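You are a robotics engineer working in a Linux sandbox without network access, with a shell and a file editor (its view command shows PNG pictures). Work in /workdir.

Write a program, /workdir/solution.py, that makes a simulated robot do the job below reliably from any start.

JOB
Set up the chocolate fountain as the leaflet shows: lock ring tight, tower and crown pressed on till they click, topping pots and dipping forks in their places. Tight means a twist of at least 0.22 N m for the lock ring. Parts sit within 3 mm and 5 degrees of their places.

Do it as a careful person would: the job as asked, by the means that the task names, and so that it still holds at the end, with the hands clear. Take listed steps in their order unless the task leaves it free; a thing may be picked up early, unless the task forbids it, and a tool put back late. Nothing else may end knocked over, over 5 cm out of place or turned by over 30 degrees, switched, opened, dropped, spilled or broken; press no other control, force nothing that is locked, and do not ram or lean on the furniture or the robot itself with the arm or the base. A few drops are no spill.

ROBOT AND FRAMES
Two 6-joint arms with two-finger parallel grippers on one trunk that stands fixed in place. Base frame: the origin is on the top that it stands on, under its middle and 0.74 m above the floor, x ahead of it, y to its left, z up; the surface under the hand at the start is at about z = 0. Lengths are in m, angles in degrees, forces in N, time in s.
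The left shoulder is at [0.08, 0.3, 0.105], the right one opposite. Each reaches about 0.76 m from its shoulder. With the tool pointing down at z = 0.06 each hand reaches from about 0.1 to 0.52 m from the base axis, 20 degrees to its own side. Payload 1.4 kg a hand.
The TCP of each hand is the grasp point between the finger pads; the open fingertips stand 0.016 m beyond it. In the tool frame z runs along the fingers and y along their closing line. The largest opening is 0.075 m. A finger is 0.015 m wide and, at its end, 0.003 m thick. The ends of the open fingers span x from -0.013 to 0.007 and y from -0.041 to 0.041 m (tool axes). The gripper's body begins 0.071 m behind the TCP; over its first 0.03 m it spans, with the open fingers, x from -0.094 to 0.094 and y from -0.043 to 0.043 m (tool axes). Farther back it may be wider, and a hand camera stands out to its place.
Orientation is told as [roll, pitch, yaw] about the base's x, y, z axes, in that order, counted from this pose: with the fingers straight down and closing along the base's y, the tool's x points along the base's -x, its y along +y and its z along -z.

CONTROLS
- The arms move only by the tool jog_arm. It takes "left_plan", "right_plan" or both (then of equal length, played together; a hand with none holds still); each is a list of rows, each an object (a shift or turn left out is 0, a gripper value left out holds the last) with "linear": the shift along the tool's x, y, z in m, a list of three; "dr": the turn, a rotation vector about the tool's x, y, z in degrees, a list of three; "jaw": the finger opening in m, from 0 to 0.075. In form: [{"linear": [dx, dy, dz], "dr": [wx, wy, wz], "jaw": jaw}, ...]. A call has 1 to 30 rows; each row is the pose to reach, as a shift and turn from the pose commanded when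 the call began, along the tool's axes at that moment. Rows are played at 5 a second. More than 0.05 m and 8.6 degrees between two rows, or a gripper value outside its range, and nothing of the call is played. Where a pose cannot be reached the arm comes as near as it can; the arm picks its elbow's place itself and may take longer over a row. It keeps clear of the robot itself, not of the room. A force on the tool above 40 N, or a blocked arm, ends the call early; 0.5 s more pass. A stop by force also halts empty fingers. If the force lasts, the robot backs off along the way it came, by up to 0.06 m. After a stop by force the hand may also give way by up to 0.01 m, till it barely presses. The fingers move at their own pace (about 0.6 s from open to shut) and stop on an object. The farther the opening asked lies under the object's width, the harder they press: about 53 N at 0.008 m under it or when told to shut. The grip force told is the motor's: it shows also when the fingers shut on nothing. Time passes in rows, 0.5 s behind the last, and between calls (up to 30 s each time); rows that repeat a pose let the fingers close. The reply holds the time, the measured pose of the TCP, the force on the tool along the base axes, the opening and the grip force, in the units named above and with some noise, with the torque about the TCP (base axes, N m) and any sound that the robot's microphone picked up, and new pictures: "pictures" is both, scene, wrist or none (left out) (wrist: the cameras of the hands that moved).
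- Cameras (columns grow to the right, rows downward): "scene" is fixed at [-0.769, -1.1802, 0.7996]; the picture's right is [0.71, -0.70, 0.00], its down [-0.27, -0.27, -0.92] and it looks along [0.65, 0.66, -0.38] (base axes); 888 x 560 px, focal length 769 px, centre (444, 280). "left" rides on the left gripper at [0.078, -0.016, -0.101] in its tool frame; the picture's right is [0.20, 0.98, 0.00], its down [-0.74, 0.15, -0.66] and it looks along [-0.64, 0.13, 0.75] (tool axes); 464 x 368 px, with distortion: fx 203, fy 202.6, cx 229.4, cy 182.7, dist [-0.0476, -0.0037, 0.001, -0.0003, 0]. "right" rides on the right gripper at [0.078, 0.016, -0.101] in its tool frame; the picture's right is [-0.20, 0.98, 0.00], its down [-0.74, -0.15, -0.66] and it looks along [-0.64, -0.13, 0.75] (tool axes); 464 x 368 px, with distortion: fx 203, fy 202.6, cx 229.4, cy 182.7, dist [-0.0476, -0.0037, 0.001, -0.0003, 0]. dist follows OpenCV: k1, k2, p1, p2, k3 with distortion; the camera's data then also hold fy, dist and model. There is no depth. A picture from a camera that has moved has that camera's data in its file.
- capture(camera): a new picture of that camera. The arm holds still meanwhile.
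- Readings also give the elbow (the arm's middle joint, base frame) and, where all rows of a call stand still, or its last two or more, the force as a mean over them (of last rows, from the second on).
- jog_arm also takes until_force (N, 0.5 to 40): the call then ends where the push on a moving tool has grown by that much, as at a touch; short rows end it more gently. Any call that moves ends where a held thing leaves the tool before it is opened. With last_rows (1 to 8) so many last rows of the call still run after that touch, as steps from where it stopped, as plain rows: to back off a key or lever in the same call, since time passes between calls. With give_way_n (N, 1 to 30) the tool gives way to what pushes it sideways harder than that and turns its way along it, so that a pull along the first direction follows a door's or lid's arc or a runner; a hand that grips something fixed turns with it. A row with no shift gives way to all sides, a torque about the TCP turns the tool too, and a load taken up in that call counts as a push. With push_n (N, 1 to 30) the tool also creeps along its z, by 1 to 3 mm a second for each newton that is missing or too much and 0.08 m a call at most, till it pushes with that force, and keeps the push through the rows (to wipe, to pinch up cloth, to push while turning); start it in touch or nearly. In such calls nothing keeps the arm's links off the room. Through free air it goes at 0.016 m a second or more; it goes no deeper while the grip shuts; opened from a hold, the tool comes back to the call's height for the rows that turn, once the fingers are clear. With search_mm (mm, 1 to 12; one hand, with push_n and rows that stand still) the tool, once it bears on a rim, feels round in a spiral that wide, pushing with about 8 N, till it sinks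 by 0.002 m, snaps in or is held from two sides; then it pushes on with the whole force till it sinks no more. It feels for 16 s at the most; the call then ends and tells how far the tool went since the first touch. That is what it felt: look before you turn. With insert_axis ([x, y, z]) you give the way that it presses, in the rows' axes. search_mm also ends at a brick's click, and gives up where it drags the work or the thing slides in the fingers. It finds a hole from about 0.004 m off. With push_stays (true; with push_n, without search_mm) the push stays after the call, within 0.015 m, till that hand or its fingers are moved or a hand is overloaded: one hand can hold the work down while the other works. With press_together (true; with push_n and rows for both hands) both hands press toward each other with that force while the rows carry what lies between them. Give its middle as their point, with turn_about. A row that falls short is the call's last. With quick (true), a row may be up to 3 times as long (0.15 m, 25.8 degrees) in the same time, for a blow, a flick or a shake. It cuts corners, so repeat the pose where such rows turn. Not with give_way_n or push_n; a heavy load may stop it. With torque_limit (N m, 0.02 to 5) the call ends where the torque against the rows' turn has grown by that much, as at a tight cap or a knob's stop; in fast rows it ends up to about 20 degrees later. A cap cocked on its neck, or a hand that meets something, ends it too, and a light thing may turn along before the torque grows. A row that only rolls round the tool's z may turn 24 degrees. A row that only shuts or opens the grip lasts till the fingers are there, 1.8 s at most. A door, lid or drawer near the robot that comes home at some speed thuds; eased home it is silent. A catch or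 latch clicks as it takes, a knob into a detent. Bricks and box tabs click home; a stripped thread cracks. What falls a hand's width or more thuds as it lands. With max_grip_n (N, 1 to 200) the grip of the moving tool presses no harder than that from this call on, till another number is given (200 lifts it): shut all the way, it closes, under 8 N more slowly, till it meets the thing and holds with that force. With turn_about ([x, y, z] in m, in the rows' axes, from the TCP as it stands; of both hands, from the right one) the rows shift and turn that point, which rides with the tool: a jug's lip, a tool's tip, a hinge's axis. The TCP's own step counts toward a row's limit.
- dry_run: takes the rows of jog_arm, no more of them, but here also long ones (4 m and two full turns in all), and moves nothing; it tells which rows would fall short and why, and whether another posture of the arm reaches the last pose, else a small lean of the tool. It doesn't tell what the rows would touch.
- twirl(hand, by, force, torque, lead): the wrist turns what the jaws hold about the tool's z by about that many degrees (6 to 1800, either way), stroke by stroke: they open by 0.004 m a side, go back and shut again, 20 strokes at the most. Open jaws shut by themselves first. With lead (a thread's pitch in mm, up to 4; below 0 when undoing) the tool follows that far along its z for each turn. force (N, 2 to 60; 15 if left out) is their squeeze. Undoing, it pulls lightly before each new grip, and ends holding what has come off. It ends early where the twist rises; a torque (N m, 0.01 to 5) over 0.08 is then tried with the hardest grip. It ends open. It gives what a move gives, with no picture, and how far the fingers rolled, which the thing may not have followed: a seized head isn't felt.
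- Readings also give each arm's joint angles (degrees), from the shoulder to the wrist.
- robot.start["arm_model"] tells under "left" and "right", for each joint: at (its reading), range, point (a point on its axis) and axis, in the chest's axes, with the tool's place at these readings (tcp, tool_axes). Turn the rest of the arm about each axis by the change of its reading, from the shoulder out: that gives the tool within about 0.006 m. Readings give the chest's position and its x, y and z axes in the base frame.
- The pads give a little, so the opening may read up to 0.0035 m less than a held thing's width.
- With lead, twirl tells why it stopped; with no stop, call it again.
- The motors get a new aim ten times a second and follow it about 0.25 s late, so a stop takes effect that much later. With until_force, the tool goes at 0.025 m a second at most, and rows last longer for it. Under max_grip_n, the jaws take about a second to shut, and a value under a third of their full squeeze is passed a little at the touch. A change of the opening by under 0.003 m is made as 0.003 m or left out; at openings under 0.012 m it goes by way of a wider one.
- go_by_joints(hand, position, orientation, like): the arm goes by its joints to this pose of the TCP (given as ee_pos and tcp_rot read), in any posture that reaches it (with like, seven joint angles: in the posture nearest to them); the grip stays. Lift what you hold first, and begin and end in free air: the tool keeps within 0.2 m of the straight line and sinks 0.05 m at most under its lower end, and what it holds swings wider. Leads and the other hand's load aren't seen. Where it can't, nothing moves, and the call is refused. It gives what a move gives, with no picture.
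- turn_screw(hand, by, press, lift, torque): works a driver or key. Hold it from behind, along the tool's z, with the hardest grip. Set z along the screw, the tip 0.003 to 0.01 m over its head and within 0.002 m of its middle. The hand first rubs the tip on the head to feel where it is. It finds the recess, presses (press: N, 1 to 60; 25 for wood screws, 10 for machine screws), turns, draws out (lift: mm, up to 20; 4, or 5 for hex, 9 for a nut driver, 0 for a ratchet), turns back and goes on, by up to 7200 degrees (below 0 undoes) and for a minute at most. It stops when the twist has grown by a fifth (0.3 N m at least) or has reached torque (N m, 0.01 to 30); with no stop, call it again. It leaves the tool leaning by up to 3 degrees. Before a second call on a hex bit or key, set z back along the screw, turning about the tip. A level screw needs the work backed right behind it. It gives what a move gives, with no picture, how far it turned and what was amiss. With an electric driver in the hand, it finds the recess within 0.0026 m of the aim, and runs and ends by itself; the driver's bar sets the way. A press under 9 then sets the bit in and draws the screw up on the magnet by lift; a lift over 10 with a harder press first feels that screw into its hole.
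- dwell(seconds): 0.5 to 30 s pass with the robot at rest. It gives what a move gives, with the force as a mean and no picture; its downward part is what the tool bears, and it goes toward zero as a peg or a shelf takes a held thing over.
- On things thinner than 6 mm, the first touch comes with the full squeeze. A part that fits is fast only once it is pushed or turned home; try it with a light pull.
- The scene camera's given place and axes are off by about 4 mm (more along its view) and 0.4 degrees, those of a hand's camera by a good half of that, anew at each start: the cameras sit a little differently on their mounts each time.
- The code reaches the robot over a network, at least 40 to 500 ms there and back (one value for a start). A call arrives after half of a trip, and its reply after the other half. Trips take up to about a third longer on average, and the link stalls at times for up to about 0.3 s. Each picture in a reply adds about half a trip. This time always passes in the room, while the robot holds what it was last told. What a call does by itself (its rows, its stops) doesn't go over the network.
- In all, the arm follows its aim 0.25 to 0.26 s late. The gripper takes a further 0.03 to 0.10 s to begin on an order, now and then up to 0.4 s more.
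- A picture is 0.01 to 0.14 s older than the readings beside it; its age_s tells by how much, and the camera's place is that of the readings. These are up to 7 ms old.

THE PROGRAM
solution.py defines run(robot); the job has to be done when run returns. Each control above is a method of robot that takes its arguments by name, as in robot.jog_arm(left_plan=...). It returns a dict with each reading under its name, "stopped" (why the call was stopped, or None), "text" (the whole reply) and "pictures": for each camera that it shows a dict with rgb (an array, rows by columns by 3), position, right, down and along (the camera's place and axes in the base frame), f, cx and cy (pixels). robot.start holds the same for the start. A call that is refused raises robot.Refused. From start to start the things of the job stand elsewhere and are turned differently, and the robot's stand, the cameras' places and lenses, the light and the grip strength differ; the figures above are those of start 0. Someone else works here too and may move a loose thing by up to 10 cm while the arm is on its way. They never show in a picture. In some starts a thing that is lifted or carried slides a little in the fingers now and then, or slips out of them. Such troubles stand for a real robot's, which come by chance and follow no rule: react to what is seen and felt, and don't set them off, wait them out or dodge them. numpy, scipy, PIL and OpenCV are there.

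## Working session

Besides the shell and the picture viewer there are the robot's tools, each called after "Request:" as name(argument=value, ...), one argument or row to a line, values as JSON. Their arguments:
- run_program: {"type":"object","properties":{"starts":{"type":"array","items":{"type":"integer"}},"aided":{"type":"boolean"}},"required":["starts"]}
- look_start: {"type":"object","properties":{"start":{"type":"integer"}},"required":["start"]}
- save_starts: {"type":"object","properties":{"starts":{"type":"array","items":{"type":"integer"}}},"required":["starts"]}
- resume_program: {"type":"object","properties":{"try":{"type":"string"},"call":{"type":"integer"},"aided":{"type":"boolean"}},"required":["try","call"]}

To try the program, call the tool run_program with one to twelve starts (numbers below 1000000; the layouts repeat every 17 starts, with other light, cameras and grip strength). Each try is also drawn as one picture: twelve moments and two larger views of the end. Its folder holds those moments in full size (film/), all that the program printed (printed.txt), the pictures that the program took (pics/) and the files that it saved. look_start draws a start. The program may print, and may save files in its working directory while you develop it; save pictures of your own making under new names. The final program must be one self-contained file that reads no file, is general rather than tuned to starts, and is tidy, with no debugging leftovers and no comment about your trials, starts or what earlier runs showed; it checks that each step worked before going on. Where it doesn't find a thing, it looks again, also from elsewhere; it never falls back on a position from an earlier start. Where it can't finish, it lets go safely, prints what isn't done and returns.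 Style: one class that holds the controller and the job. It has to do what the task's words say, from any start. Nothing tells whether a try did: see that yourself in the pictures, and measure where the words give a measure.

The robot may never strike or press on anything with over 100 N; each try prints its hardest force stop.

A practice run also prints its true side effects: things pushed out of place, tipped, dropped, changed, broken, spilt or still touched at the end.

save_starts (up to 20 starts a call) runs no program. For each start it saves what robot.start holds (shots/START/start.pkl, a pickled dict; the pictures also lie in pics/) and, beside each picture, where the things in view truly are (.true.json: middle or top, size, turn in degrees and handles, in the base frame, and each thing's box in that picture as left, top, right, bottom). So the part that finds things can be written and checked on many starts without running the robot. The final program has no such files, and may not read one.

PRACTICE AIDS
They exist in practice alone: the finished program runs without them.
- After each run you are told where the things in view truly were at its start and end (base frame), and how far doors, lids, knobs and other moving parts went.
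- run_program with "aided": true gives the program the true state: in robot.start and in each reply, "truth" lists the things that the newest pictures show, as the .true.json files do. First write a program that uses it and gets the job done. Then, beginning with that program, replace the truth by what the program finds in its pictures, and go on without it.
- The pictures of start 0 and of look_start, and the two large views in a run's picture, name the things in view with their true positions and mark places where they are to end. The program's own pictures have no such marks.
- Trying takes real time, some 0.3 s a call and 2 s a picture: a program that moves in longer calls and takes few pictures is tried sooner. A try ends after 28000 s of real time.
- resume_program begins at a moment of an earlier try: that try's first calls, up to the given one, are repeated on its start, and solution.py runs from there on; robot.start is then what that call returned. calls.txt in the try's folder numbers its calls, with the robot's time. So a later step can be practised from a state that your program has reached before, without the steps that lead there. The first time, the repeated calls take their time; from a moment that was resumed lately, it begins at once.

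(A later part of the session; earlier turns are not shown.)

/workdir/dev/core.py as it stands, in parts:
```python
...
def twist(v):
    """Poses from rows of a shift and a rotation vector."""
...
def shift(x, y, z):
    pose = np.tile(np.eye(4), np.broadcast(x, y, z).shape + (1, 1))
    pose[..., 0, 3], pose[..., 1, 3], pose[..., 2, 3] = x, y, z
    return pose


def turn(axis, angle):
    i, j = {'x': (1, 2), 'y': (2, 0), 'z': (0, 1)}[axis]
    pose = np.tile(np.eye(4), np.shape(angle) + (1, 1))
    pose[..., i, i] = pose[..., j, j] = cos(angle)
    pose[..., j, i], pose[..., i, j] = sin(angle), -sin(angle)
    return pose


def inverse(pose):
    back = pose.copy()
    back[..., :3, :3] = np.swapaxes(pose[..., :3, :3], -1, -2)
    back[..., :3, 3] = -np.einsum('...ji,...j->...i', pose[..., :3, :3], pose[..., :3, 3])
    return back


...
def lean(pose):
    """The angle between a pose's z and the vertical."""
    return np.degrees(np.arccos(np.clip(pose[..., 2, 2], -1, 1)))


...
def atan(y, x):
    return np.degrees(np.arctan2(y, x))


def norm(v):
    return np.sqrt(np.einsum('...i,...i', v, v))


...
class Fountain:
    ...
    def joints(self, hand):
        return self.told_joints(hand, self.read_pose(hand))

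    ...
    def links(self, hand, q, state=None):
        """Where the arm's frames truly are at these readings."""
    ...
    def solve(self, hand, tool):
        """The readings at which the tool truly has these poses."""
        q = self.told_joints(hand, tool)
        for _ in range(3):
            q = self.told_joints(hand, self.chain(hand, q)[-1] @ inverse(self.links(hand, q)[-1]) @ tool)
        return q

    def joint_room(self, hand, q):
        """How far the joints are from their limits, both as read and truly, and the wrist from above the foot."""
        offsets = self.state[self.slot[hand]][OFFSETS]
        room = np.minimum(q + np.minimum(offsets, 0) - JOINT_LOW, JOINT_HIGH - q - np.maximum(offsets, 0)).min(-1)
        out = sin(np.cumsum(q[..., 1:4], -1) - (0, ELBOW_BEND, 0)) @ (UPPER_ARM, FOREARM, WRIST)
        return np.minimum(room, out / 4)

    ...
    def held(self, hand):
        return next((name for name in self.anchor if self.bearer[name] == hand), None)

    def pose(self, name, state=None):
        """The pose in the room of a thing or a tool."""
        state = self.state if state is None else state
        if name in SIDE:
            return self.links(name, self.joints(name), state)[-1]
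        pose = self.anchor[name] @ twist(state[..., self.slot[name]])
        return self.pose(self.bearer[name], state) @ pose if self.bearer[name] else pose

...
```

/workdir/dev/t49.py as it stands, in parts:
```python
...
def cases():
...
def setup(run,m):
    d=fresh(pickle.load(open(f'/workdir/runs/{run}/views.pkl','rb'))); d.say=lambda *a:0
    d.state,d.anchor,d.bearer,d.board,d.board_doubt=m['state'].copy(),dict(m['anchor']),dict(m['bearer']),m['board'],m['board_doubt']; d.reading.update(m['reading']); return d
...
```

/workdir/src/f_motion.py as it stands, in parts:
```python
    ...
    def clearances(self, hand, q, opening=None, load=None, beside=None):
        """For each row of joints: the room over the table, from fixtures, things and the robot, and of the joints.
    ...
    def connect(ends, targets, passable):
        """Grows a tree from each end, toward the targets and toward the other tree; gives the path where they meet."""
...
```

```bash
cd /workdir; cat src/i_handle.py src/j_job.py src/z_run.py
```

```text
    # ---- Taking and placing ----

    def miss(self, name, goal):
        """How far a thing's foot is beside and above a goal, and how much it leans."""
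        between = inverse(goal) @ self.pose(name)
        return norm(between[:2, 3]), between[2, 3], lean(between)

    def grasps(self, hand):
        """Whether the fingers stand as far apart as their grip should have them."""
        return abs(self.opening(hand) + 1 - self.hold[hand].width) < min(0.6 * self.hold[hand].width, 6)

    def survey_fountain(self, view, but):
        """Measures the base and what is mounted on it."""
        seen = [self.observe(view, name) for name in list(self.anchor)
                if name != but and 'base' in (name, self.bearer[name])]
        if not any(seen):
            self.measure(view, 'base')

    def measure(self, view, name):
        """Like observe, but allows for a thing that has shifted or slid in the fingers."""
        there = self.observe(view, name, 0.43 if name == 'base' else 0.34)
        if there is False:
            spread = self.spread.copy()
            self.unsettle(name, (4, 1, 4, 3, 10, 3) if self.bearer[name] in SIDE
                          else (5, 5, 0, 0, 0, 3) if name == 'base' else (6, 6, 1, 1, 1, 4))
            there = self.observe(view, name, 0.47)
            if not there:
                self.spread = spread
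        return there

    def watch(self, hand, name):
        """Measures one thing and the fountain, from the side too if there's a witness; tells as observe does."""
        if self.bearer[name] in SIDE:
            self.unsettle(name, (0.3, 0.1, 0.3, 0.3, 1, 0.3))
        view, sideways = self.look(hand), False
        if self.witness:
            side = self.look(self.witness)
            self.survey_fountain(side, name)
            sideways = self.measure(side, name)
        there = self.measure(view, name)
        self.survey_fountain(view, name)
        return sideways or there

    def post(self, name, goal):
        """Sends the idle hand to be a witness, from the side, of how the held thing comes to its goal."""
        hand = self.bearer[name]
        idle, point = OTHER[hand], up(PLACES[name].gates[-1] + 15, goal)[:3, 3]
        view, lowered = self.look(idle), self.solve(hand, self.bring(name, goal))
        options = self.random.uniform(JOINT_LOW, JOINT_HIGH, (200, 6))
        for scatter in (50, 25, 12, 6):
            options = np.repeat(options[:4 * scatter], 150, 0)
            options += scatter * self.random.normal(size=options.shape)
            options = options[self.joint_room(idle, options) > 5]
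            cameras = self.links(idle, options)[-1] @ self.mount[idle]
            pixels = self.project(view, carry(inverse(cameras), point + np.outer((-35, 0, 35), (0, 0, 1))))
            away = cameras[:, :3, 3] - point
            cost = (abs(norm(away) - 170) / 150 - 2 * abs(away @ self.pose(hand)[:3, 1]) / norm(away)
                    + (away[:, 2] / norm(away) - 0.4) ** 2 * 8 + norm(options - view.q) / 200
                    + norm(pixels[:, 1] - (view.lens['cx'], view.lens['cy'] / 2)) / 400
                    + 3 * (~self.pick_pixels(view.free, pixels)).sum(1))
            best = np.argsort(cost)[:1500]
            options, cost, eyes = options[best], cost[best], point + away[best]
            free = np.minimum(self.clearance(idle, options), self.clearance(idle, options, beside=lowered))
            cost += np.maximum(28 - free, 0) / 4 + (self.clearance(idle, (options + view.q) / 2) < 0)
            if name not in STACKED:
                cost += np.clip(15 - self.sight(eyes, point, name), 0, 15) / 3
            options, cost = options[np.argsort(cost)], np.sort(cost)
        if any(self.travel(idle, q) for q in options[cost < 3][:40:10]):
            self.witness = idle
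            self.unsettle(name, (1, 0.2, 1, 0.5, 5, 0.5))
        self.say('post', self.witness, cost[0], options[0])

    def reach(self, name, choice, lift=LIFT):
        """Brings the open fingers down round a thing by sight; tells whether they got there."""
        hand, grip = choice.hand, choice.grip
        tool = lambda: respin(self.pose(name), choice.spun) @ grip.pose
        self.jaw[hand], self.hold[hand] = grip.opening, grip
        if not (self.make_way(hand) and self.travel(hand, self.solve(hand, up(lift, tool())))):
            return False
        if not self.bearer[name]:
            self.unsettle(name, (3, 3, 0.5, 0.5, 0.5, 0.5))
        for height in (26, 4):
            there = self.watch(hand, name)
            if there is None:
                there = height < 26 or self.bearer[name] or name in self.last_seen
            if not (there and self.joint_room(hand, self.solve(hand, tool())) > 1.5
                    and self.settle(hand, up(height, tool()), 1.5)):
                self.glide(hand, up(lift - height, self.pose(hand)))
                self.forget(name)
                return False
        return self.glide(hand, tool())

    def grasp(self, name, choice):
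        """Grips a thing; tells whether it's between the fingers."""
        hand = choice.hand
        if not self.reach(name, choice):
            return False
        self.grip(hand, 0)
        self.say('gap', self.opening(hand), choice.grip.width, untwist(inverse(respin(self.pose(name), choice.spun) @ choice.grip.pose) @ self.pose(hand)))
        if self.grasps(hand):
            return True
        self.grip(hand, choice.grip.opening)
        self.glide(hand, up(LIFT, self.pose(hand)))
        self.forget(name)
        return False

    def take(self, name, choice):
        """Picks a thing up, clear of the fountain if it was on it."""
        hand = choice.hand
        if self.grasp(name, choice):
            self.taken_from = self.pose(name)
            beside, above, _ = self.miss(name, self.place(name))
            self.suppose(name, self.pose(name), (1.5, 1.5, 1.5, 2, 4, 2), hand)
            if 2 < lean(self.taken_from) < 25:
                self.glide(hand, self.bring(name, up(-11, shift(*self.taken_from[:3] @ (0, 0, 14, 1)))), 3)
            self.glide(hand, up(PLACES[name].clear - above if beside < 20 else LIFT, self.aimed(hand)), 8)
            if self.grasps(hand):
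                self.watch(hand, name)

    def bring(self, name, goal):
        """The tool's pose that has the held thing at a goal, spun as it is now."""
        now = self.pose(name)
        return respin(goal, now) @ inverse(now) @ self.pose(self.bearer[name])

    def present_grip(self, name):
        hand = self.bearer[name]
        return SimpleNamespace(pose=inverse(self.pose(name)) @ self.pose(hand), opening=self.hold[hand].opening, cost=0)

    def hover(self, name, goal, way):
        """Carries the held thing to above a goal; tells whether it got there."""
        hand, grip = self.bearer[name], self.present_grip(name)
        rating, spun = self.best_spin(hand, name, goal, grip, (way.end, way.clear))
        return rating > -30 and self.travel(hand, self.solve(hand, up(way.clear + 3, spun @ grip.pose)))

    def align(self, name, goal):
        """Brings the held thing to where goal() says, by sight; tells whether it got there."""
        hand = self.bearer[name]
        for _ in range(3):
            self.settle(hand, self.bring(name, goal()))
            if not (self.grasps(hand) and self.watch(hand, name)):
                return False
            beside, above, tilt = self.miss(name, goal())
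            self.say('align', beside, above, tilt, self.rel(name))
            if beside < 1.1 and abs(above) < 1.8 and tilt < 1.5:
                break
        return beside < 2.5 and abs(above) < 3

    def sink(self, name, goal, high, low):
        """Lowers the held thing from one height over a goal toward another; tells the height it came to."""
        hand = self.bearer[name]
        heights = np.r_[high, high, np.arange(high, low, -3.0), low, low]
        self.trace(hand, up(heights, self.bring(name, goal)), 1.5 * (heights == low))
        self.watch(hand, name)
        self.say('sink', low, self.miss(name, goal), self.reading[hand + '_force'], self.rel(name))
        return self.miss(name, goal)[1]

    def pass_gate(self, name, goal, gate, end):
        """Tries a narrow part with light touches round the goal; tells how far aside it went in, or None."""
        hand = self.bearer[name]
        x, y, _ = self.middle(name) - (self.pose(hand) @ self.mount[hand])[:3, 3]
        for size, angle in TRIALS:
            aside = shift(size * cos(atan(y, x) + angle), size * sin(atan(y, x) + angle), 0)
            if self.sink(name, aside @ goal(), gate, max(gate - 11, end)) < gate - 7:
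                return aside
            if not self.grasps(hand):
                break
        return None

    def hook(self, name, goal):
        """Works a tight bore over the tower's top: tilted, it's drawn against the tower, then levelled."""
        hand, (poses, push) = self.bearer[name], weave(HOOKING, MOUTH)
        sides = turn('z', np.arange(0, 360, 30))
        q = self.solve(hand, self.bring(name, goal() @ sides @ poses[0]))
        ease = np.minimum(self.clearance(hand, q, self.hold[hand].opening), 20) - norm(q - self.joints(hand)) / 5
        for side in sides[np.argsort(-ease)[:3]]:
            if not self.align(name, lambda: goal() @ side @ poses[0]):
                break
            self.trace(hand, self.bring(name, goal() @ side @ poses), push)
            self.watch(hand, name)
            self.say('hook', self.miss(name, goal()), self.reading[hand + '_force'], self.rel(name))
            if self.miss(name, goal())[1] < PLACES[name].end + 1:
                return True
            self.glide(hand, up(8, self.pose(hand)))
        return False

    def prop(self, name, goal):
        """Lowers a fork along one wall of its hole, so that it has little room to lean when it's let go."""
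        hand, (poses, push) = self.bearer[name], weave(PROPPING)
        x, y, _ = (inverse(goal) @ self.pose(hand))[:3, 1]
        self.trace(hand, self.bring(name, goal @ turn('z', atan(y, x)) @ poses), push)
        self.watch(hand, name)
        self.say('prop', self.miss(name, goal), self.reading[hand + '_force'], self.rel(name))
        return self.miss(name, goal)[1] < 4

    def lower(self, name, goal, way):
        """Takes the held thing down through the gates of its berth; tells whether it came home."""
        aside = np.eye(4)
        if not self.watch(self.bearer[name], name):
            return False
        if name == 'small tier':
            return self.hook(name, goal)
        for gate in way.gates:
            if not self.align(name, lambda: aside @ up(gate, goal())):
                return False
            if gate == way.end:
                return True
            aside = self.pass_gate(name, goal, gate, way.end)
            if aside is None:
                return False
        if name in HOLES:
            return self.prop(name, aside @ goal())
        return gate - 13 < way.end or self.sink(name, aside @ goal(), gate - 11, way.end) < way.end + 5

    def release(self, hand, name, goal, bearer):
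        """Lets go, draws the hand back and looks whether the thing is at the goal or where it was let go."""
        guesses = [respin(goal, self.pose(name)), self.pose(name)]
        self.glide(hand, self.pose(hand))
        self.grip(hand, self.hold[hand].opening)
        self.suppose(name, guesses[0], np.zeros(6), bearer)
        self.glide(hand, up(LIFT - 15, self.pose(hand)))
        view, shares = self.look(hand), []
        self.survey_fountain(view, name)
        for guess in guesses:
            self.suppose(name, guess, (2, 2, 3, 3, 3, 2), bearer)
            fit = self.locate(view, name)
            shares.append(fit.share if fit else 0)
        self.suppose(name, guesses[np.argmax(shares)], (2, 2, 3, 3, 3, 2), bearer)
        self.say('released', np.round(shares, 2).tolist())
        if not self.observe(view, name, 0.36):
            self.forget(name)

    def put(self, name):
        """Puts the held thing in its place, or else on a free spot of the board."""
        hand, way = self.bearer[name], PLACES[name]
        goal = lambda: self.place(name)
        if self.detour or not self.hover(name, goal(), way):
            self.detour = False
            self.set_aside(name)
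            return
        self.tries[name] += 1
        if (self.tries[name] > 1 or name in STACKED or name in HOLES) and not self.witness:
            self.post(name, goal())
        if self.lower(name, goal, way):
            if any(grip is self.hold[hand] for grip in PRESSING.get(name, ())):
                self.push_home(hand, name)
            self.release(hand, name, self.place(name), 'base')
        else:
            self.glide(hand, up(way.clear + 3 - self.miss(name, goal())[1], self.pose(hand)), 6)

    def set_aside(self, name):
        """Puts the held thing down on a stopover, or else where it came from."""
        hand, way = self.bearer[name], berth(None, 25, (10,))
        holder = SimpleNamespace(hand=hand, grip=self.present_grip(name), ratings=[])
        for _, spot in chain(self.stopovers(name, [holder]), [(holder, self.taken_from)]):
            if not self.grasps(hand):
                return
            if self.hover(name, spot, way):
                self.watch(hand, name)
                self.align(name, lambda: up(10, spot))
                self.sink(name, spot, 10, -2)
                self.release(hand, name, spot, None)
                return

    def fetch(self, name):
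        choice = self.plan(name)
        self.say('fetch', name, self.detour, choice and repr((choice.hand, round(choice.merit), round(atan(choice.grip.pose[0, 2], -choice.grip.pose[2, 2])), choice.grip.width)))
        if choice:
            self.take(name, choice)
        else:
            self.forget(name)

    # ---- Fastening ----

    def twist_ring(self, hand, angle, **options):
        """Turns the gripped lock ring along its thread, clockwise for a positive angle."""
        axis, angles = self.pose('lock ring'), np.linspace(0, angle, 2 + int(angle / 7.6))[1:]
        turned = axis @ up(-PITCH * angles / 360, turn('z', -angles)) @ inverse(axis)
        return self.trace(hand, turned @ self.aimed(hand), **options)

    def swing(self, hand):
        """The tool's poses in the longest clockwise stroke that a hand can give the lock ring."""
        grip = GRIPS['lock ring'][0]
        tools = self.pose('lock ring') @ turn('z', -np.arange(0, 720, 7.5)) @ grip.pose
        q = self.solve(hand, tools)
        unable = (self.joint_room(hand, q) < 4) | (self.clearance(hand, q, grip.opening, beside=PARKED) < 0)
        return max(np.split(tools, np.flatnonzero(unable)), key=len)[1:30]

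    def stroke(self, hand):
        """Takes the lock ring afresh and turns it as far as the wrist goes; tells whether it came tight."""
        tools = self.swing(hand)
        now = np.argmin(norm(untwist(inverse(self.pose(hand)) @ tools)[:, 3:]))
        self.trace(hand, tools[now::-1])
        self.settle(hand, tools[0], 1.5)
        self.grip(hand, 0)
        tight = False
        if self.grasps(hand) and not self.twist_ring(hand, 7.5 * (len(tools) - 1), push=2, torque_limit=0.25):
            for _ in range(8):
                self.twist_ring(hand, 3)
                tight = self.reading[hand + '_moment'][2] > TIGHT
                self.say('creep', repr(self.reading[hand + '_moment'][2]))
                if tight:
                    break
        self.say('stroke', len(tools), self.reading[hand + '_moment'], self.joints(hand), self.rel('lock ring'))
        self.glide(hand, self.pose(hand))
        self.grip(hand, self.hold[hand].opening)
        return tight

    def tighten(self, name):
        """Screws the lock ring down; tells whether it's tight on the basin."""
        choices = self.choices(name, self.pose(name), GRIPS[name][:1], (0, 30))
        choice = max(choices, key=lambda choice: len(self.swing(choice.hand)) + choice.merit / 4, default=None)
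        if not (choice and self.reach(name, choice, 30)):
            return False
        hand, tight = choice.hand, False
        for _ in range(14):
            tight = self.stroke(hand)
            self.unsettle(name, (0.2, 0.2, 1, 0.2, 0.2, 0))
            self.unsettle('base', (0.5, 0.5, 0, 0, 0, 0.5))
            if not self.watch(hand, name) or tight:
                break
        self.glide(hand, up(30, self.pose(hand)))
        return tight and self.miss(name, self.place(name))[1] < 3

    def clicked(self, name):
        """Whether the clicks heard so far tell that the tower, or both tower and crown, are home."""
        return self.sounds.count('snap') - self.sounds.count('pop') > list(PRESSING).index(name)

    def push_home(self, hand, name):
        """Pushes what the fingers hold straight down, harder and harder, till it clicks."""
        tool, push = self.pose(hand), 0
        while push < 32 and not self.clicked(name):
            if not self.trace(hand, [tool] * 5, push + np.array([2, 4, 6, 8, 8])):
                break
            push += 8
        self.say('pressed', push, self.sounds, self.reading[hand + '_force'], untwist(inverse(tool) @ self.pose(hand)))
        if push:
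            self.trace(hand, [tool] * 4, np.linspace(push, 0, 5)[1:])

    def press(self, name):
        """Grips the tower or the crown from above and pushes it home; tells whether it has clicked."""
        if not self.clicked(name):
            choices = self.choices(name, self.pose(name), PRESSING[name])
            if choices and self.grasp(name, choices[0]):
                self.push_home(choices[0].hand, name)
                self.release(choices[0].hand, name, self.place(name), 'base')
        return self.clicked(name) and name in self.anchor

    # ---- The job ----

    def prepare(self):
        """Finds the base, learns the arms' errors on it and seeks the parts; tells whether there is a base."""
        if not any(self.make_way(hand) and self.find_base(hand) for hand in SIDE):
            return False
        self.find_board([view for hand in SIDE if self.make_way(hand) for view in self.calibrate(hand)])
        self.board_doubt = 6.0
        views = self.sweep(self.cells(30))
        for name in SOUGHT:
            if not self.search(name, views, self.cells(50 if name in SEATS else 10)):
                self.find(name)
        return True

    def seated(self, name):
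        """Whether a thing is seen in its place, though perhaps not yet fast."""
        beside, above, tilt = self.miss(name, self.place(name))
        return beside < 5 and above < (10 if name == 'lock ring' else 6 if name in PRESSING else 3.5) and tilt < 5.5

    def upright(self, name):
        """Measures a fork in its hole afresh with both cameras; tells whether it leans little enough."""
        self.suppose(name, respin(self.place(name), self.pose(name)), (1.5, 1.5, 0.5, 3, 3, 2), 'base')
        for hand in SIDE:
            view = self.look(hand)
            self.survey_fountain(view, name)
            self.observe(view, name, 0.36)
        self.say('upright', name, self.miss(name, self.place(name)), self.rel(name))
        return self.miss(name, self.place(name))[2] < 3.5 + 0.4 * self.tries[name]

    def advance(self, name):
        """Does whatever a thing needs next; tells whether it's now in its place and fast."""
        fasten = {'lock ring': self.tighten, 'tower': self.press, 'crown': self.press}.get(name)
        hand = self.bearer[name]
        if hand in SIDE and not self.grasps(hand):
            self.forget(name)
        elif hand in SIDE:
            self.put(name)
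        elif not self.seated(name) or name in HOLES and not self.upright(name):
            self.fetch(name)
        elif name in HOLES:
            return True
        elif not fasten or fasten(name):
            self.suppose(name, respin(self.place(name), self.pose(name)), (0.5, 0.5, 1, 0.5, 0.5, 5), 'base')
            return True
        return False

    def attempt(self, step, *args):
        """Runs a step, which fails if a call is refused or if there is nothing to choose from."""
        try:
            return step(*args)
        except (self.robot.Refused, ValueError, IndexError) as trouble:
            print(f'A step ({step.__name__}) failed: {trouble}')
            self.say('CRASH', traceback.format_exc())
            return False

    def install(self, name):
        for _ in range(16):
            if not (name in self.anchor or self.attempt(self.find, name)):
                break
            if self.attempt(self.advance, name):
                return True
        return False

    def retire(self, hand):
        """Puts down what a hand still holds and takes the hand clear."""
        if self.held(hand):
            self.set_aside(self.held(hand))
        self.park(hand)

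    def work(self):
        """Does the job. The forks are gone over again, since they may topple a while after they're let go."""
        undone = [*PLACES, *HOLES, *HOLES]
        if self.attempt(self.prepare):
            while undone and self.install(undone[0]):
                undone.pop(0)
        for hand in SIDE:
            self.attempt(self.retire, hand)
        print('Not done: ' + ', '.join(dict.fromkeys(undone)) if undone else 'The fountain is set up.')


def run(robot):
    Fountain(robot).work()
```

```bash
cd /workdir; sed -n '/def route/,/---- Moving/p' dev/src_bak5/f_motion.py; cat dev/t50.py; cat dev/mk.sh; cat dev/x7.py; cat dev/devkit.py
```

```text
    def route(self, hand, goal, boldness):
        """Joint waypoints to the goal through free air, keeping a carried thing about as upright as it is."""
        start, load, name = self.joints(hand), self.load(hand), self.held(hand)
        ends, margins = np.array([start, goal]), 14 - boldness * np.array([12, 2, 2, 0, 0])
        spare = self.clearances(hand, ends, load=load) - 1.5
        in_hand = inverse(self.pose(hand)) @ self.pose(name) if name else np.eye(4)
        tipping = lean(self.links(hand, ends)[-1] @ in_hand).max() + 12 + 2 * boldness if name else 180

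        def passable(q):
            need = np.minimum(spare + norm(q[:, None] - ends)[..., None] * (0.2, 0.7, 0.7, 0.5, 0.5), margins).min(1)
            clear = (self.clearances(hand, q, load=load) >= need).all(1)
            return clear & (lean(self.links(hand, q)[-1] @ in_hand) <= tipping)

        def free(a, b):
            return passable(np.linspace(a, b, int(abs(b - a).max() / 1.5) + 2)).all()

        if free(start, goal):
            return [goal]
        shares = self.random.choice([0, 0, 1, 1, 0.25, 0.5, 0.75], size=(4000, 1))
        noise = self.random.normal(size=(4000, 6)) * self.random.uniform(0.1, 1.3 + 0.6 * boldness, (4000, 1))
        nodes = start + shares * (goal - start) + noise * (15, 15, 15, 15, 15, 25)
        if tipping < 45:
            carried = self.links(hand, nodes)[-1] @ in_hand
            upright = shift(*carried[:, :3, 3].T) @ turn('z', atan(carried[:, 1, 0], carried[:, 0, 0]))
            nodes = self.solve(hand, upright @ inverse(in_hand))
        nodes = nodes[self.joint_room(hand, nodes) > 1][:1000]
        nodes = np.vstack([ends, nodes[passable(nodes)][:70]])
        cost = np.triu(norm((nodes[:, None] - nodes) * (1, 1, 1, 0.6, 0.6, 0.4)) ** 1.2 + 10, 1)
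        for a in range(len(nodes)):
            cost[a, a:] *= passable((nodes[a] + nodes[a:]) / 2)
        cost, checked = cost + cost.T, set()
        while len(checked) < 250:
            total, previous = dijkstra(cost, indices=1, return_predecessors=True)
            if np.isinf(total[0]):
                break
            path = [0]
            while path[-1] != 1:
                path.append(previous[path[-1]])
            for a, b in zip(path, path[1:]):
                if (a, b) not in checked:
                    checked.add((a, b))
                    if not free(nodes[a], nodes[b]):
                        cost[a, b] = cost[b, a] = 0
                        break
            else:
                return list(nodes[path[1:]])
        return None

    # ---- Moving ----
from t49 import *
C=pickle.load(open('/tmp/cases.pkl','rb'))
for run,c,a,m in C[int(sys.argv[1])::2]:
    if "pot" not in str(setup(run,m).held(a[0])): continue
    d=setup(run,m); out=[]; t0=time.process_time(); N=0
    for b in (2,3):
        R=[Fountain.route(d,a[0],a[1],b) for _ in range(3)]; N+=3
        out.append(f'b{b}:{sum(r is not None for r in R)}/3'+(f"({np.mean([norm(np.diff([d.joints(a[0]),*r],axis=0)).sum() for r in R if r]):.0f})" if any(R) else ''))
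    print(run[-2:],c,a[0][0],d.held(a[0]),*out,f'{(time.process_time()-t0)/N:.1f}s',d.clearances(a[0],np.array([d.joints(a[0]),a[1]]),load=d.load(a[0])).round().astype(int).tolist(),flush=True)
#!/bin/bash
# mk.sh [test.py]: builds solution.py (with the dev kit and a test if given)
cd /workdir; cat src/[a-y]_*.py > dev/core.py
if [ -n "$1" ]; then cat dev/core.py dev/devkit.py $1 > solution.py; else cat dev/core.py src/z_run.py > solution.py; fi
cat dev/core.py dev/devkit.py > dev/kit.py
def run(robot):
    Dev(robot).go(limit=950, helped=False)


import pickle, time, resource, traceback
cv2.setNumThreads(1)
np.set_printoptions(precision=1, suppress=True, linewidth=200, legacy='1.25')
TRUE = {'base': 'fountain base', 'basin': 'fountain basin', 'tower': 'fountain tower', 'crown': 'fountain crown', 'white pot': 'white topping pot', 'pink pot': 'pink topping pot',
        'red fork': 'red dipping fork', 'teal fork': 'teal dipping fork', 'yellow fork': 'yellow dipping fork'}
class Enough(Exception): pass
class Spy:
    def __init__(s, robot, dev): s.r, s.dev, s.start, s.Refused = robot, dev, robot.start, getattr(robot, 'Refused', Enough)
    def __getattr__(s, k):
        def call(**a):
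            d = s.dev
            if d.calls >= d.limit: raise Enough()
            r = getattr(s.r, k)(**a); d.calls += 1; d.note_truth(r); d.last = r
            if k == 'capture': d.now = {t['name']: t for t in r.get('truth') or []}
            odd = {x: r[x] for x in r if not x.startswith(('left_', 'right_', 'chest')) and 'joints allow' not in x and x not in ('taken', 'stops so far', 'stopped', 'text', 'time_s', 'pictures', 'truth')}
            if odd or r.get('stopped'): d.say('!!', k, r.get('stopped'), odd)
            return r
        return call
class Dev(Fountain):
    tries = Counter(); witness = None; quiet = False; limit = 900; helped = True; clock = 0; phase = ''; merits = (); until = None
    def __init__(s, robot):
        s.log = open('dev.txt', 'w'); s.truth = {}; s.t0 = time.time(); s.calls = 0; s.now = {}; s.first = dict(robot.start)
        s.store = open('views.pkl', 'wb'); pickle.dump(s.first, s.store)
        super().__init__(Spy(robot, s)); s.note_truth(robot.start)
    def say(s, *a): print(f'[{s.calls}]', *[round(float(x), 1) if isinstance(x, (float, np.floating)) else np.array(x) if isinstance(x, tuple) else x for x in a], file=s.log, flush=True)
    def note_truth(s, r):
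        for t in r.get('truth') or []: s.truth[t['name']] = t
    def true(s, name): return s.truth.get(TRUE.get(name, name))
    def look(s, hand):
        v = super().look(hand); v.n = s.calls; v.truth = s.now; v.phase = s.phase
        v.gap = s.opening(hand); pickle.dump(dict(vars(v), maps={}, image=None, free=np.packbits(v.free), before=s.memory()), s.store); s.store.flush(); return v
    def memory(s): return dict(state=s.state.copy(), spread=np.float32(s.spread), anchor=dict(s.anchor), bearer=dict(s.bearer), board=s.board, board_doubt=s.board_doubt, reading={k: x for k, x in s.reading.items() if k.startswith(('left', 'right'))})
    def observe(s, view, name, *a, **k):
        s.fit = None; ok = super().observe(view, name, *a, **k); f = s.fit
        if not s.quiet and name == getattr(s, 'focus', None) and not ok: s.say(f"  {view.hand[0]} {name}: NO", f"{f.share:.2f} n{f.count} s{f.surprise:.0f}" if f else 'unseen', s.rel(name))
        return ok
    def watch(s, hand, name):
        s.focus = name; ok = super().watch(hand, name); s.focus = None; return ok
    def locate(s, view, name): s.fit = super().locate(view, name); return s.fit
    def rel(s, name):
        """estimate and truth, both relative to the base"""
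        t, b = s.true(name), s.true('base'); e = s.middle(name) - s.pose('base')[:3, 3] * [1, 1, 0]
        if not (t and b): return f'{e} lean {lean(s.pose(name)):.1f}'
        tr = 1000 * (np.array(t['centre']) - np.array(b['centre']) * [1, 1, 0])
        return f"{e} lean {lean(s.pose(name)):.1f} true {tr.round().astype(int)} {t['tilt']}" + ('' if TRUE.get(name, name) in s.now else ' (old)')
    def fat(s, v):
        v = SimpleNamespace(**v); v.image = cv2.GaussianBlur(v.lens['rgb'].astype(np.float32), (0, 0), 0.7); v.free = s.uncovered(v, inverse(v.mount), v.gap) if v.free is None else np.unpackbits(v.free).reshape(368, 464) > 0; return v
    def check(s, tag):
        D = {k: x for k, x in vars(s).items() if k not in ('log', 'robot', 'model', 'store', 'last', 'first', 'prepare')}
        pickle.dump(D, open(f'ck_{s.calls}.pkl', 'wb'))
    @classmethod
    def resume(cls, robot, run, call):
        import glob
        folder = glob.glob(f'/workdir/runs/{run}*')[0]
        s = cls.__new__(cls); vars(s).update(pickle.load(open(f'{folder}/ck_{call}.pkl', 'rb'))); s.log = open('dev.txt', 'w'); s.robot = Spy(robot, s); s.t0 = time.time()
        s.first = pickle.load(open(f'{folder}/views.pkl', 'rb')); s.store = open('views.pkl', 'wb'); pickle.dump(s.first, s.store)
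        s.lag = {h: np.zeros(6) for h in SIDE}; s.model = {name: s.build(**shape) for name, shape in SHAPES.items()}; s.prepare = lambda: True
        return s
    def true_middle(s, n):
        return 1000 * np.array(s.true(n)['centre']) + (s.pose('base')[:3, 3] - 1000 * np.array(s.true('base')['centre'])) * [1, 1, 0]
    def try_pose(s, name, *a):
        r = super().try_pose(name, *a); s.merits += ((r[0], carry(r[1], s.model[name].middle[None])[0]),); return r
    def survey(s, *a, **k):
        s.phase = 'survey'; r = super().survey(*a, **k); s.phase = ''; return r
    def search(s, n, views, cells):
        s.merits = (); t0 = time.process_time(); ok = super().search(n, views, cells); t = s.true(n)
        if not (t and s.true('base')):
            s.say('SEARCH', n, ok, [round(100 * m) for m in sorted([m for m, _ in s.merits])[::-1][:3]], s.rel(n) if ok else ''); return ok
        c = s.true_middle(n); good = max([m for m, p in s.merits if norm(p - c) < 9], default=0); bad = max([m for m, p in s.merits if norm(p - c) >= 9], default=0)
        right = ok and norm(s.middle(n) - c) < 12
        s.say('SEARCH', n, f'{100 * good:.0f}/{100 * bad:.0f} {time.process_time() - t0:.0f}s', '' if right else f'WRONG {s.rel(n) if ok else t["centre"]}')
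        if not right and s.helped and t['tilt'] < 45:
            s.suppose(n, shift(*(c - s.model[n].middle)), s.attitudes(n, False)[0][1]); return True
        return ok
    def search_base(s, n):
        s.merits = (); ok = super().search_base(n); s.say('SEARCH BASE', n, bool(ok), [round(100 * m) for m, _ in s.merits], s.rel(n) if ok else ''); return ok
    def forget(s, n):
        s.say('FORGET', n, s.rel(n)); super().forget(n); s.lost = getattr(s, 'lost', []) + [n]
        if s.lost.count(n) > 4: raise Enough()
    def route(s, *a, **k):
        t0 = time.process_time(); r = super().route(*a, **k)
        with open('routes.pkl', 'ab') as f: pickle.dump((s.calls, a, {k: x for k, x in s.memory().items() if k != 'spread'}, r, time.process_time() - t0), f)
        if r is None: s.say('NO ROUTE', a[0], a[2], s.joints(a[0]), a[1], s.clearance(a[0], np.array([s.joints(a[0]), a[1]]), load=s.load(a[0])))
        return r
    def prepare(s):
        ok = super().prepare(); s.done = []; s.check(f'prepare {ok}'); return ok and s.until != 'prepare'
    def install(s, n):
        if n in s.done and n not in HOLES: return True
        if s.until in s.done: raise Enough()
        ok = super().install(n); s.say('INSTALL', n, ok, s.rel(n) if n in s.anchor else '')
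        new = n not in s.done
        if ok: s.done.append(n)
        if new: s.check(n)
        return ok
    def take_reply(s, r): s.clock = r.get('time_s'); super().take_reply(r)
    def go(s, **k):
        vars(s).update(k)
        try: s.work(); s.check('end')
        except Enough: s.say('ENOUGH')
        except Exception: s.say('CRASH', traceback.format_exc())
```

```bash
cd /workdir; cat dev/t49.py; cat dev/off.py; ls runs | tail -30; df -h /workdir /tmp | cat
```

```text
from off import *
import sys,glob
def cases():
    out=[]
    for f in sorted(glob.glob('/workdir/runs/03[67]_*/routes.pkl')):
        f_=open(f,'rb')
        try:
            while 1:
                c,a,m,r,t=pickle.load(f_)
                if r is None and a[2]==0: out.append((f.split('/')[-2],c,a,m))
        except EOFError: pass
    return out
def setup(run,m):
    d=fresh(pickle.load(open(f'/workdir/runs/{run}/views.pkl','rb'))); d.say=lambda *a:0
    d.state,d.anchor,d.bearer,d.board,d.board_doubt=m['state'].copy(),dict(m['anchor']),dict(m['bearer']),m['board'],m['board_doubt']; d.reading.update(m['reading']); return d
if __name__=='__main__':
    C=cases(); pickle.dump(C,open('/tmp/cases.pkl','wb'))
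    for run,c,a,m in C: print(run,c,a[0],[n for n in m['anchor'] if m['bearer'][n]==a[0]])
from kit import *
import os
os.chdir('/workdir/v')
class Fake:
    """kinematic stand-in: follows the rows exactly"""
    def __init__(s, start): s.start = start; s.f = None; s.calls = 0
    def jog_arm(s, **k):
        s.calls += 1; out = {'stopped': None, 'text': ''}
        for h in SIDE:
            if h+'_plan' in k:
                r = k[h+'_plan'][-1]; T = s.f.aim[h] @ twist(np.r_[np.array(r['linear'])*1000, r['dr']])
                out[h+'_ee_pos'] = T[:3, 3]/1000; out[h+'_tcp_rot'] = Rotation.from_matrix((T @ turn('y', 180))[:3, :3]).as_euler('xyz', degrees=True); out[h+'_finger_gap'] = r['jaw']
        return out
    def capture(s, camera):
        s.calls += 1; C = s.f.read_pose(camera) @ s.f.mount[camera]
        return {'pictures': {camera: dict(s.start['pictures'][camera], position=C[:3, 3] / 1000, right=C[:3, 0], down=C[:3, 1], along=C[:3, 2])}}
def fresh(start, cls=Dev):
    if isinstance(start, int): start = pickle.load(open(f'/workdir/shots/{start}/start.pkl', 'rb'))
    r = Fake(start); d = cls(r); r.f = d; return d
def put(d, h, q):
    T = d.chain(h, q)[-1]; d.aim[h] = T
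    d.reading[h+'_ee_pos'] = T[:3, 3]/1000; d.reading[h+'_tcp_rot'] = Rotation.from_matrix((T @ turn('y', 180))[:3, :3]).as_euler('xyz', degrees=True)
def load(run):
    """an old-style dump, or a run's stored pictures"""
    import glob
    folder = glob.glob(f'/workdir/runs/{run}*')[0]
    if os.path.exists(folder + '/dump.pkl'):
        D = pickle.load(open(folder + '/dump.pkl', 'rb')); d = fresh(D['start']); d.truth = D['truth']; d.raw = D['views']
        n = len(D['state']); d.state[:n] = D['state']; d.spread[:n, :n] = D['spread']; d.anchor = D['anchor']; d.bearer = D.get('bearer', dict.fromkeys(d.anchor))
    else:
        f = open(folder + '/views.pkl', 'rb'); d = fresh(pickle.load(f)); d.raw = []
        try:
            while 1: d.raw.append(pickle.load(f))
        except EOFError: pass
    d.say = print; d.folder = folder
    return d
def restore(d, call):
    D = pickle.load(open(f'{d.folder}/ck_{call}.pkl', 'rb')); vars(d).update(D)
def at(d, n):
    """the program's memory just before it used picture n"""
    for v in d.raw:
        if v['n'] <= n: d.truth.update(v['truth'])
    v = d.fat(next(v for v in d.raw if v['n'] == n)); m = v.before
    d.state, d.spread, d.anchor, d.bearer = m['state'].copy(), np.float64(m['spread']), dict(m['anchor']), dict(m['bearer']); d.reading.update(m['reading']); d.now = v.truth
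    d.board, d.board_doubt = m['board'], m['board_doubt']
    return v
def after(d, n):
    """picture n, with the memory after it was used"""
    v = at(d, n); q = d.quiet; d.quiet = True
    for name in sorted(d.anchor, key=lambda k: d.bearer[k] not in SIDE): d.observe(v, name)
    d.quiet = q; return v
def draw(d, v, names=None, k=2, seen=None, crop=None):
    im = cv2.resize(v.lens['rgb'], None, fx=k, fy=k, interpolation=cv2.INTER_CUBIC); cam = d.camera(v); U = []
    for n in (names if names is not None else d.anchor):
        Z = inverse(cam) @ d.pose(n) if seen is None else seen
        u = d.project(v, carry(Z, d.edges(n, Z, cam if seen is None else None)[0])); u = u[d.pick_pixels(v.free, u)]; U.append(u)
        for x, y in (u+.5)*k-.5: cv2.circle(im, (int(x*16), int(y*16)), 12, (0, 255, 0), -1, cv2.LINE_AA, 4)
    if crop:
        u = np.vstack(U + [np.zeros((0, 2))]); c = (u.max(0)+u.min(0))/2*k if len(u) else np.array([232, 184])*k; im = cv2.getRectSubPix(im, (crop, crop), tuple(map(float, c)))
    cv2.putText(im, f'{v.n}{v.hand[0]}', (3, 14), 0, .5, (0, 255, 255), 1)
    return im
def save(ims, cols=3, out='/workdir/v/a.png'):
    h = max(i.shape[0] for i in ims); w = max(i.shape[1] for i in ims)
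    W = np.zeros((h*((len(ims)+cols-1)//cols), w*cols, 3), np.uint8)
    for k, i in enumerate(ims): W[k//cols*h:k//cols*h+i.shape[0], k%cols*w:k%cols*w+i.shape[1]] = i
    cv2.imwrite(out, W[..., ::-1])
034_start61
034_start65
035_start54
035_start59
035_start61
035_start63
036_start68
036_start69
036_start70
036_start71
036_start72
036_start73
036_start74
036_start75
036_start76
036_start77
036_start78
036_start79
037_start80
037_start81
037_start82
037_start83
037_start84
037_start85
037_start86
037_start87
037_start88
037_start89
037_start90
037_start91
Filesystem      Size  Used Avail Use% Mounted on
/dev/vda        252G   15G   68G  18% /
/dev/vda        252G   15G   68G  18% /
```

```bash
cd /workdir; cp -r src dev/src_bak6; cat dev/ed.py; cat > dev/t53.py <<'E'
from t49 import *
C=pickle.load(open('/tmp/cases.pkl','rb'))
def route(self, hand, goal, boldness, V):
    start, load, name = self.joints(hand), self.load(hand), self.held(hand)
    ends, margins = np.array([start, goal]), 14 - boldness * np.array([12, 2, 2, 0, 0])
    spare = self.clearances(hand, ends, load=load) - 1.5
    in_hand = inverse(self.pose(hand)) @ self.pose(name) if name else np.eye(4)
    tipping = lean(self.links(hand, ends)[-1] @ in_hand).max() + 12 + 2 * boldness if name else 180
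    def passable(q):
        need = np.minimum(spare + norm(q[:, None] - ends)[..., None] * (0.2, 0.7, 0.7, 0.5, 0.5), margins).min(1)
        clear = (self.clearances(hand, q, load=load) >= need).all(1)
        return clear & (lean(self.links(hand, q)[-1] @ in_hand) <= tipping)
    def free(a, b):
        return passable(np.linspace(a, b, int(abs(b - a).max() / 1.5) + 2)).all()
    if free(start, goal):
        return [goal]
    N=12000
    shares = self.random.choice([0, 0, 1, 1, 0.25, 0.5, 0.75], size=(N, 1))
    noise = self.random.normal(size=(N, 6)) * self.random.uniform(0.2, 2, (N, 1))
    targets = start + shares * (goal - start) + noise * (15, 15, 15, 15, 15, 25)
    if tipping < 45:
        carried = self.links(hand, targets)[-1] @ in_hand
        upright = shift(*carried[:, :3, 3].T) @ turn('z', atan(carried[:, 1, 0], carried[:, 0, 0]))
        if V&1: upright = upright @ twist(self.random.normal(size=(N,6))*(0,0,0,5,5,0))
        targets = self.solve(hand, upright @ inverse(in_hand))
    targets = targets[self.joint_room(hand, targets) > 1][:2500]; n0=len(targets)
    targets = targets[passable(targets)][:500]
    self.info=(n0,len(targets))
    rest, waypoints = self.connect(ends, targets, passable), [start]
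    while rest:
        skipped = next((index for index in range(len(rest) - 1, 0, -1) if free(waypoints[-1], rest[index])), 0)
        waypoints, rest = waypoints + [rest[skipped]], rest[skipped + 1:]
    return waypoints[1:] or None
for run,c,a,m in C[int(sys.argv[1])::2]:
    if "pot" not in str(setup(run,m).held(a[0])): continue
    d=setup(run,m); out=[]; t0=time.process_time(); N=0
    for V in (0,1):
      for b in (0,3):
        R=[route(d,a[0],a[1],b,V) for _ in range(3)]; N+=3
        out.append(f'V{V}b{b}:{sum(r is not None for r in R)}/3'+(f"({np.mean([norm(np.diff([d.joints(a[0]),*r],axis=0)).sum() for r in R if r]):.0f})" if any(R) else ''))
    print(run[-2:],c,a[0][0],d.held(a[0]),*out,f'{(time.process_time()-t0)/N:.1f}s',getattr(d,'info',0),flush=True)
E
dev/mk.sh dev/x7.py; cd dev; (timeout 550 python t53.py 0 > /tmp/o0 2>&1 & timeout 550 python t53.py 1 > /tmp/o1 2>&1; wait); cat /tmp/o0 /tmp/o1
```

```text
def full(path): return '/workdir/' + (path if '/' in path else 'src/' + path.removesuffix('.py') + '.py')
def sub(path, a, b):
    path = full(path); s = open(path).read(); assert a in s, (path, a); open(path, 'w').write(s.replace(a, b, 1))
def between(path, a, b, new):
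    """replaces from a up to (not including) b; b None = to the end"""
    path = full(path); s = open(path).read(); i = s.index(a); j = len(s) if b is None else s.index(b, i + 1); open(path, 'w').write(s[:i] + new + s[j:])
81 446 l white pot V0b0:1/3(233) V0b3:1/3(253) V1b0:0/3 V1b3:1/3(228) 4.0s (2500, 500)
81 508 l pink pot V0b0:0/3 V0b3:3/3(82) V1b0:3/3(87) V1b3:3/3(93) 2.0s (2500, 500)
83 491 l pink pot V0b0:1/3(179) V0b3:0/3 V1b0:3/3(182) V1b3:3/3(158) 4.3s (2500, 500)
88 432 l white pot V0b0:0/3 V0b3:0/3 V1b0:0/3 V1b3:0/3 4.5s (2500, 487)
69 455 l white pot V0b0:0/3 V0b3:2/3(204) V1b0:2/3(222) V1b3:1/3(208) 4.4s (2500, 500)
81 472 l white pot V0b0:0/3 V0b3:0/3 V1b0:0/3 V1b3:1/3(231) 3.3s (2500, 328)
86 483 l white pot V0b0:0/3 V0b3:1/3(178) V1b0:1/3(188) V1b3:2/3(183) 4.3s (2500, 500)
88 493 l pink pot V0b0:0/3 V0b3:2/3(157) V1b0:2/3(177) V1b3:3/3(167) 3.0s (2500, 326)
```

```bash
cd /workdir/dev; cat t31.py; python t31.py 037 2>&1 | tail -30; ls /workdir/runs/037_start80; cat /workdir/start0/pics/*.json | head -50; ls /workdir/shots | head -30
```

```text
from off import *
import sys
for run in sys.argv[1:]:
    d=load(run); T={}
    for v in d.raw: T.update(v['truth'])
    b=T['fountain base']; B=shift(*(1000*np.array(b['centre'])*[1,1,0]))@turn('z',b['yaw']); out=[]
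    for n in [*HOLES,*SEATS]:
        t=T[TRUE[n]]; p=carry(inverse(B),1000*np.array([t['centre']]))[0]-(*PLACES[n].at[:2],0)
        out.append(f"{n[:2]} {p} {norm(p[:2]):.1f} t{t['tilt']}")
    print(run[-7:],*out,sep=' | ')
print(T[TRUE['yellow fork']]); print(d.first['truth'][0]); print([ (t['name'],t['tilt']) for t in d.first['truth'] if 'fork' in t['name']])
037 | ye [-1.2 -0.  74. ] 1.2 t0 | te [-2.9 -1.5 74. ] 3.3 t3 | re [-1.9 -1.3 74. ] 2.3 t3 | wh [ 1.7 -1.2 34. ] 2.1 t0 | pi [ 3.1 -0.7 34. ] 3.2 t0
{'name': 'yellow dipping fork', 'centre': [0.194, -0.087, 0.074], 'size': [0.012, 0.012, 0.105], 'yaw': -33.0, 'tilt': 0, 'foot_top_z': [0.021, 0.126]}
{'name': 'fountain base', 'centre': [0.183, 0.043, 0.06], 'size': [0.32, 0.144, 0.103], 'yaw': -103.0, 'tilt': 0, 'foot_top_z': [0.008, 0.111]}
[('red dipping fork', 0), ('teal dipping fork', 0), ('yellow dipping fork', 0), ('fork holder', 0)]
calls.txt
ck_115.pkl
ck_190.pkl
ck_213.pkl
ck_337.pkl
ck_369.pkl
ck_403.pkl
ck_436.pkl
ck_464.pkl
ck_495.pkl
ck_529.pkl
ck_606.pkl
ck_646.pkl
ck_684.pkl
ck_698.pkl
ck_87.pkl
dev.txt
film
film.png
pics
printed.txt
routes.pkl
solution.py
views.pkl
{"position": [0.3219, 0.2815, 0.221], "right": [-0.2017, 0.9795, 0.0011], "down": [0.7519, 0.1541, 0.641], "along": [0.6276, 0.1301, -0.7675], "f": 203.0, "cx": 229.4, "cy": 182.7, "fy": 202.6, "dist": [-0.0476, -0.0037, 0.001, -0.0003, 0], "model": "radial", "age_s": 0.111}{"position": [0.3213, -0.2815, 0.226], "right": [0.2029, 0.9792, -0.0019], "down": [0.7614, -0.1566, 0.6291], "along": [0.6158, -0.129, -0.7773], "f": 203.0, "cx": 229.4, "cy": 182.7, "fy": 202.6, "dist": [-0.0476, -0.0037, 0.001, -0.0003, 0], "model": "radial", "age_s": 0.11}{"position": [-0.769, -1.1802, 0.7996], "right": [0.7142, -0.7, 0.0], "down": [-0.269, -0.2744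, -0.9232], "along": [0.6462, 0.6594, -0.3843], "f": 769.3, "cx": 444.0, "cy": 280.0, "age_s": 0.091}0
1
10
11
12
13
14
15
16
2
3
4
5
6
7
8
9
```

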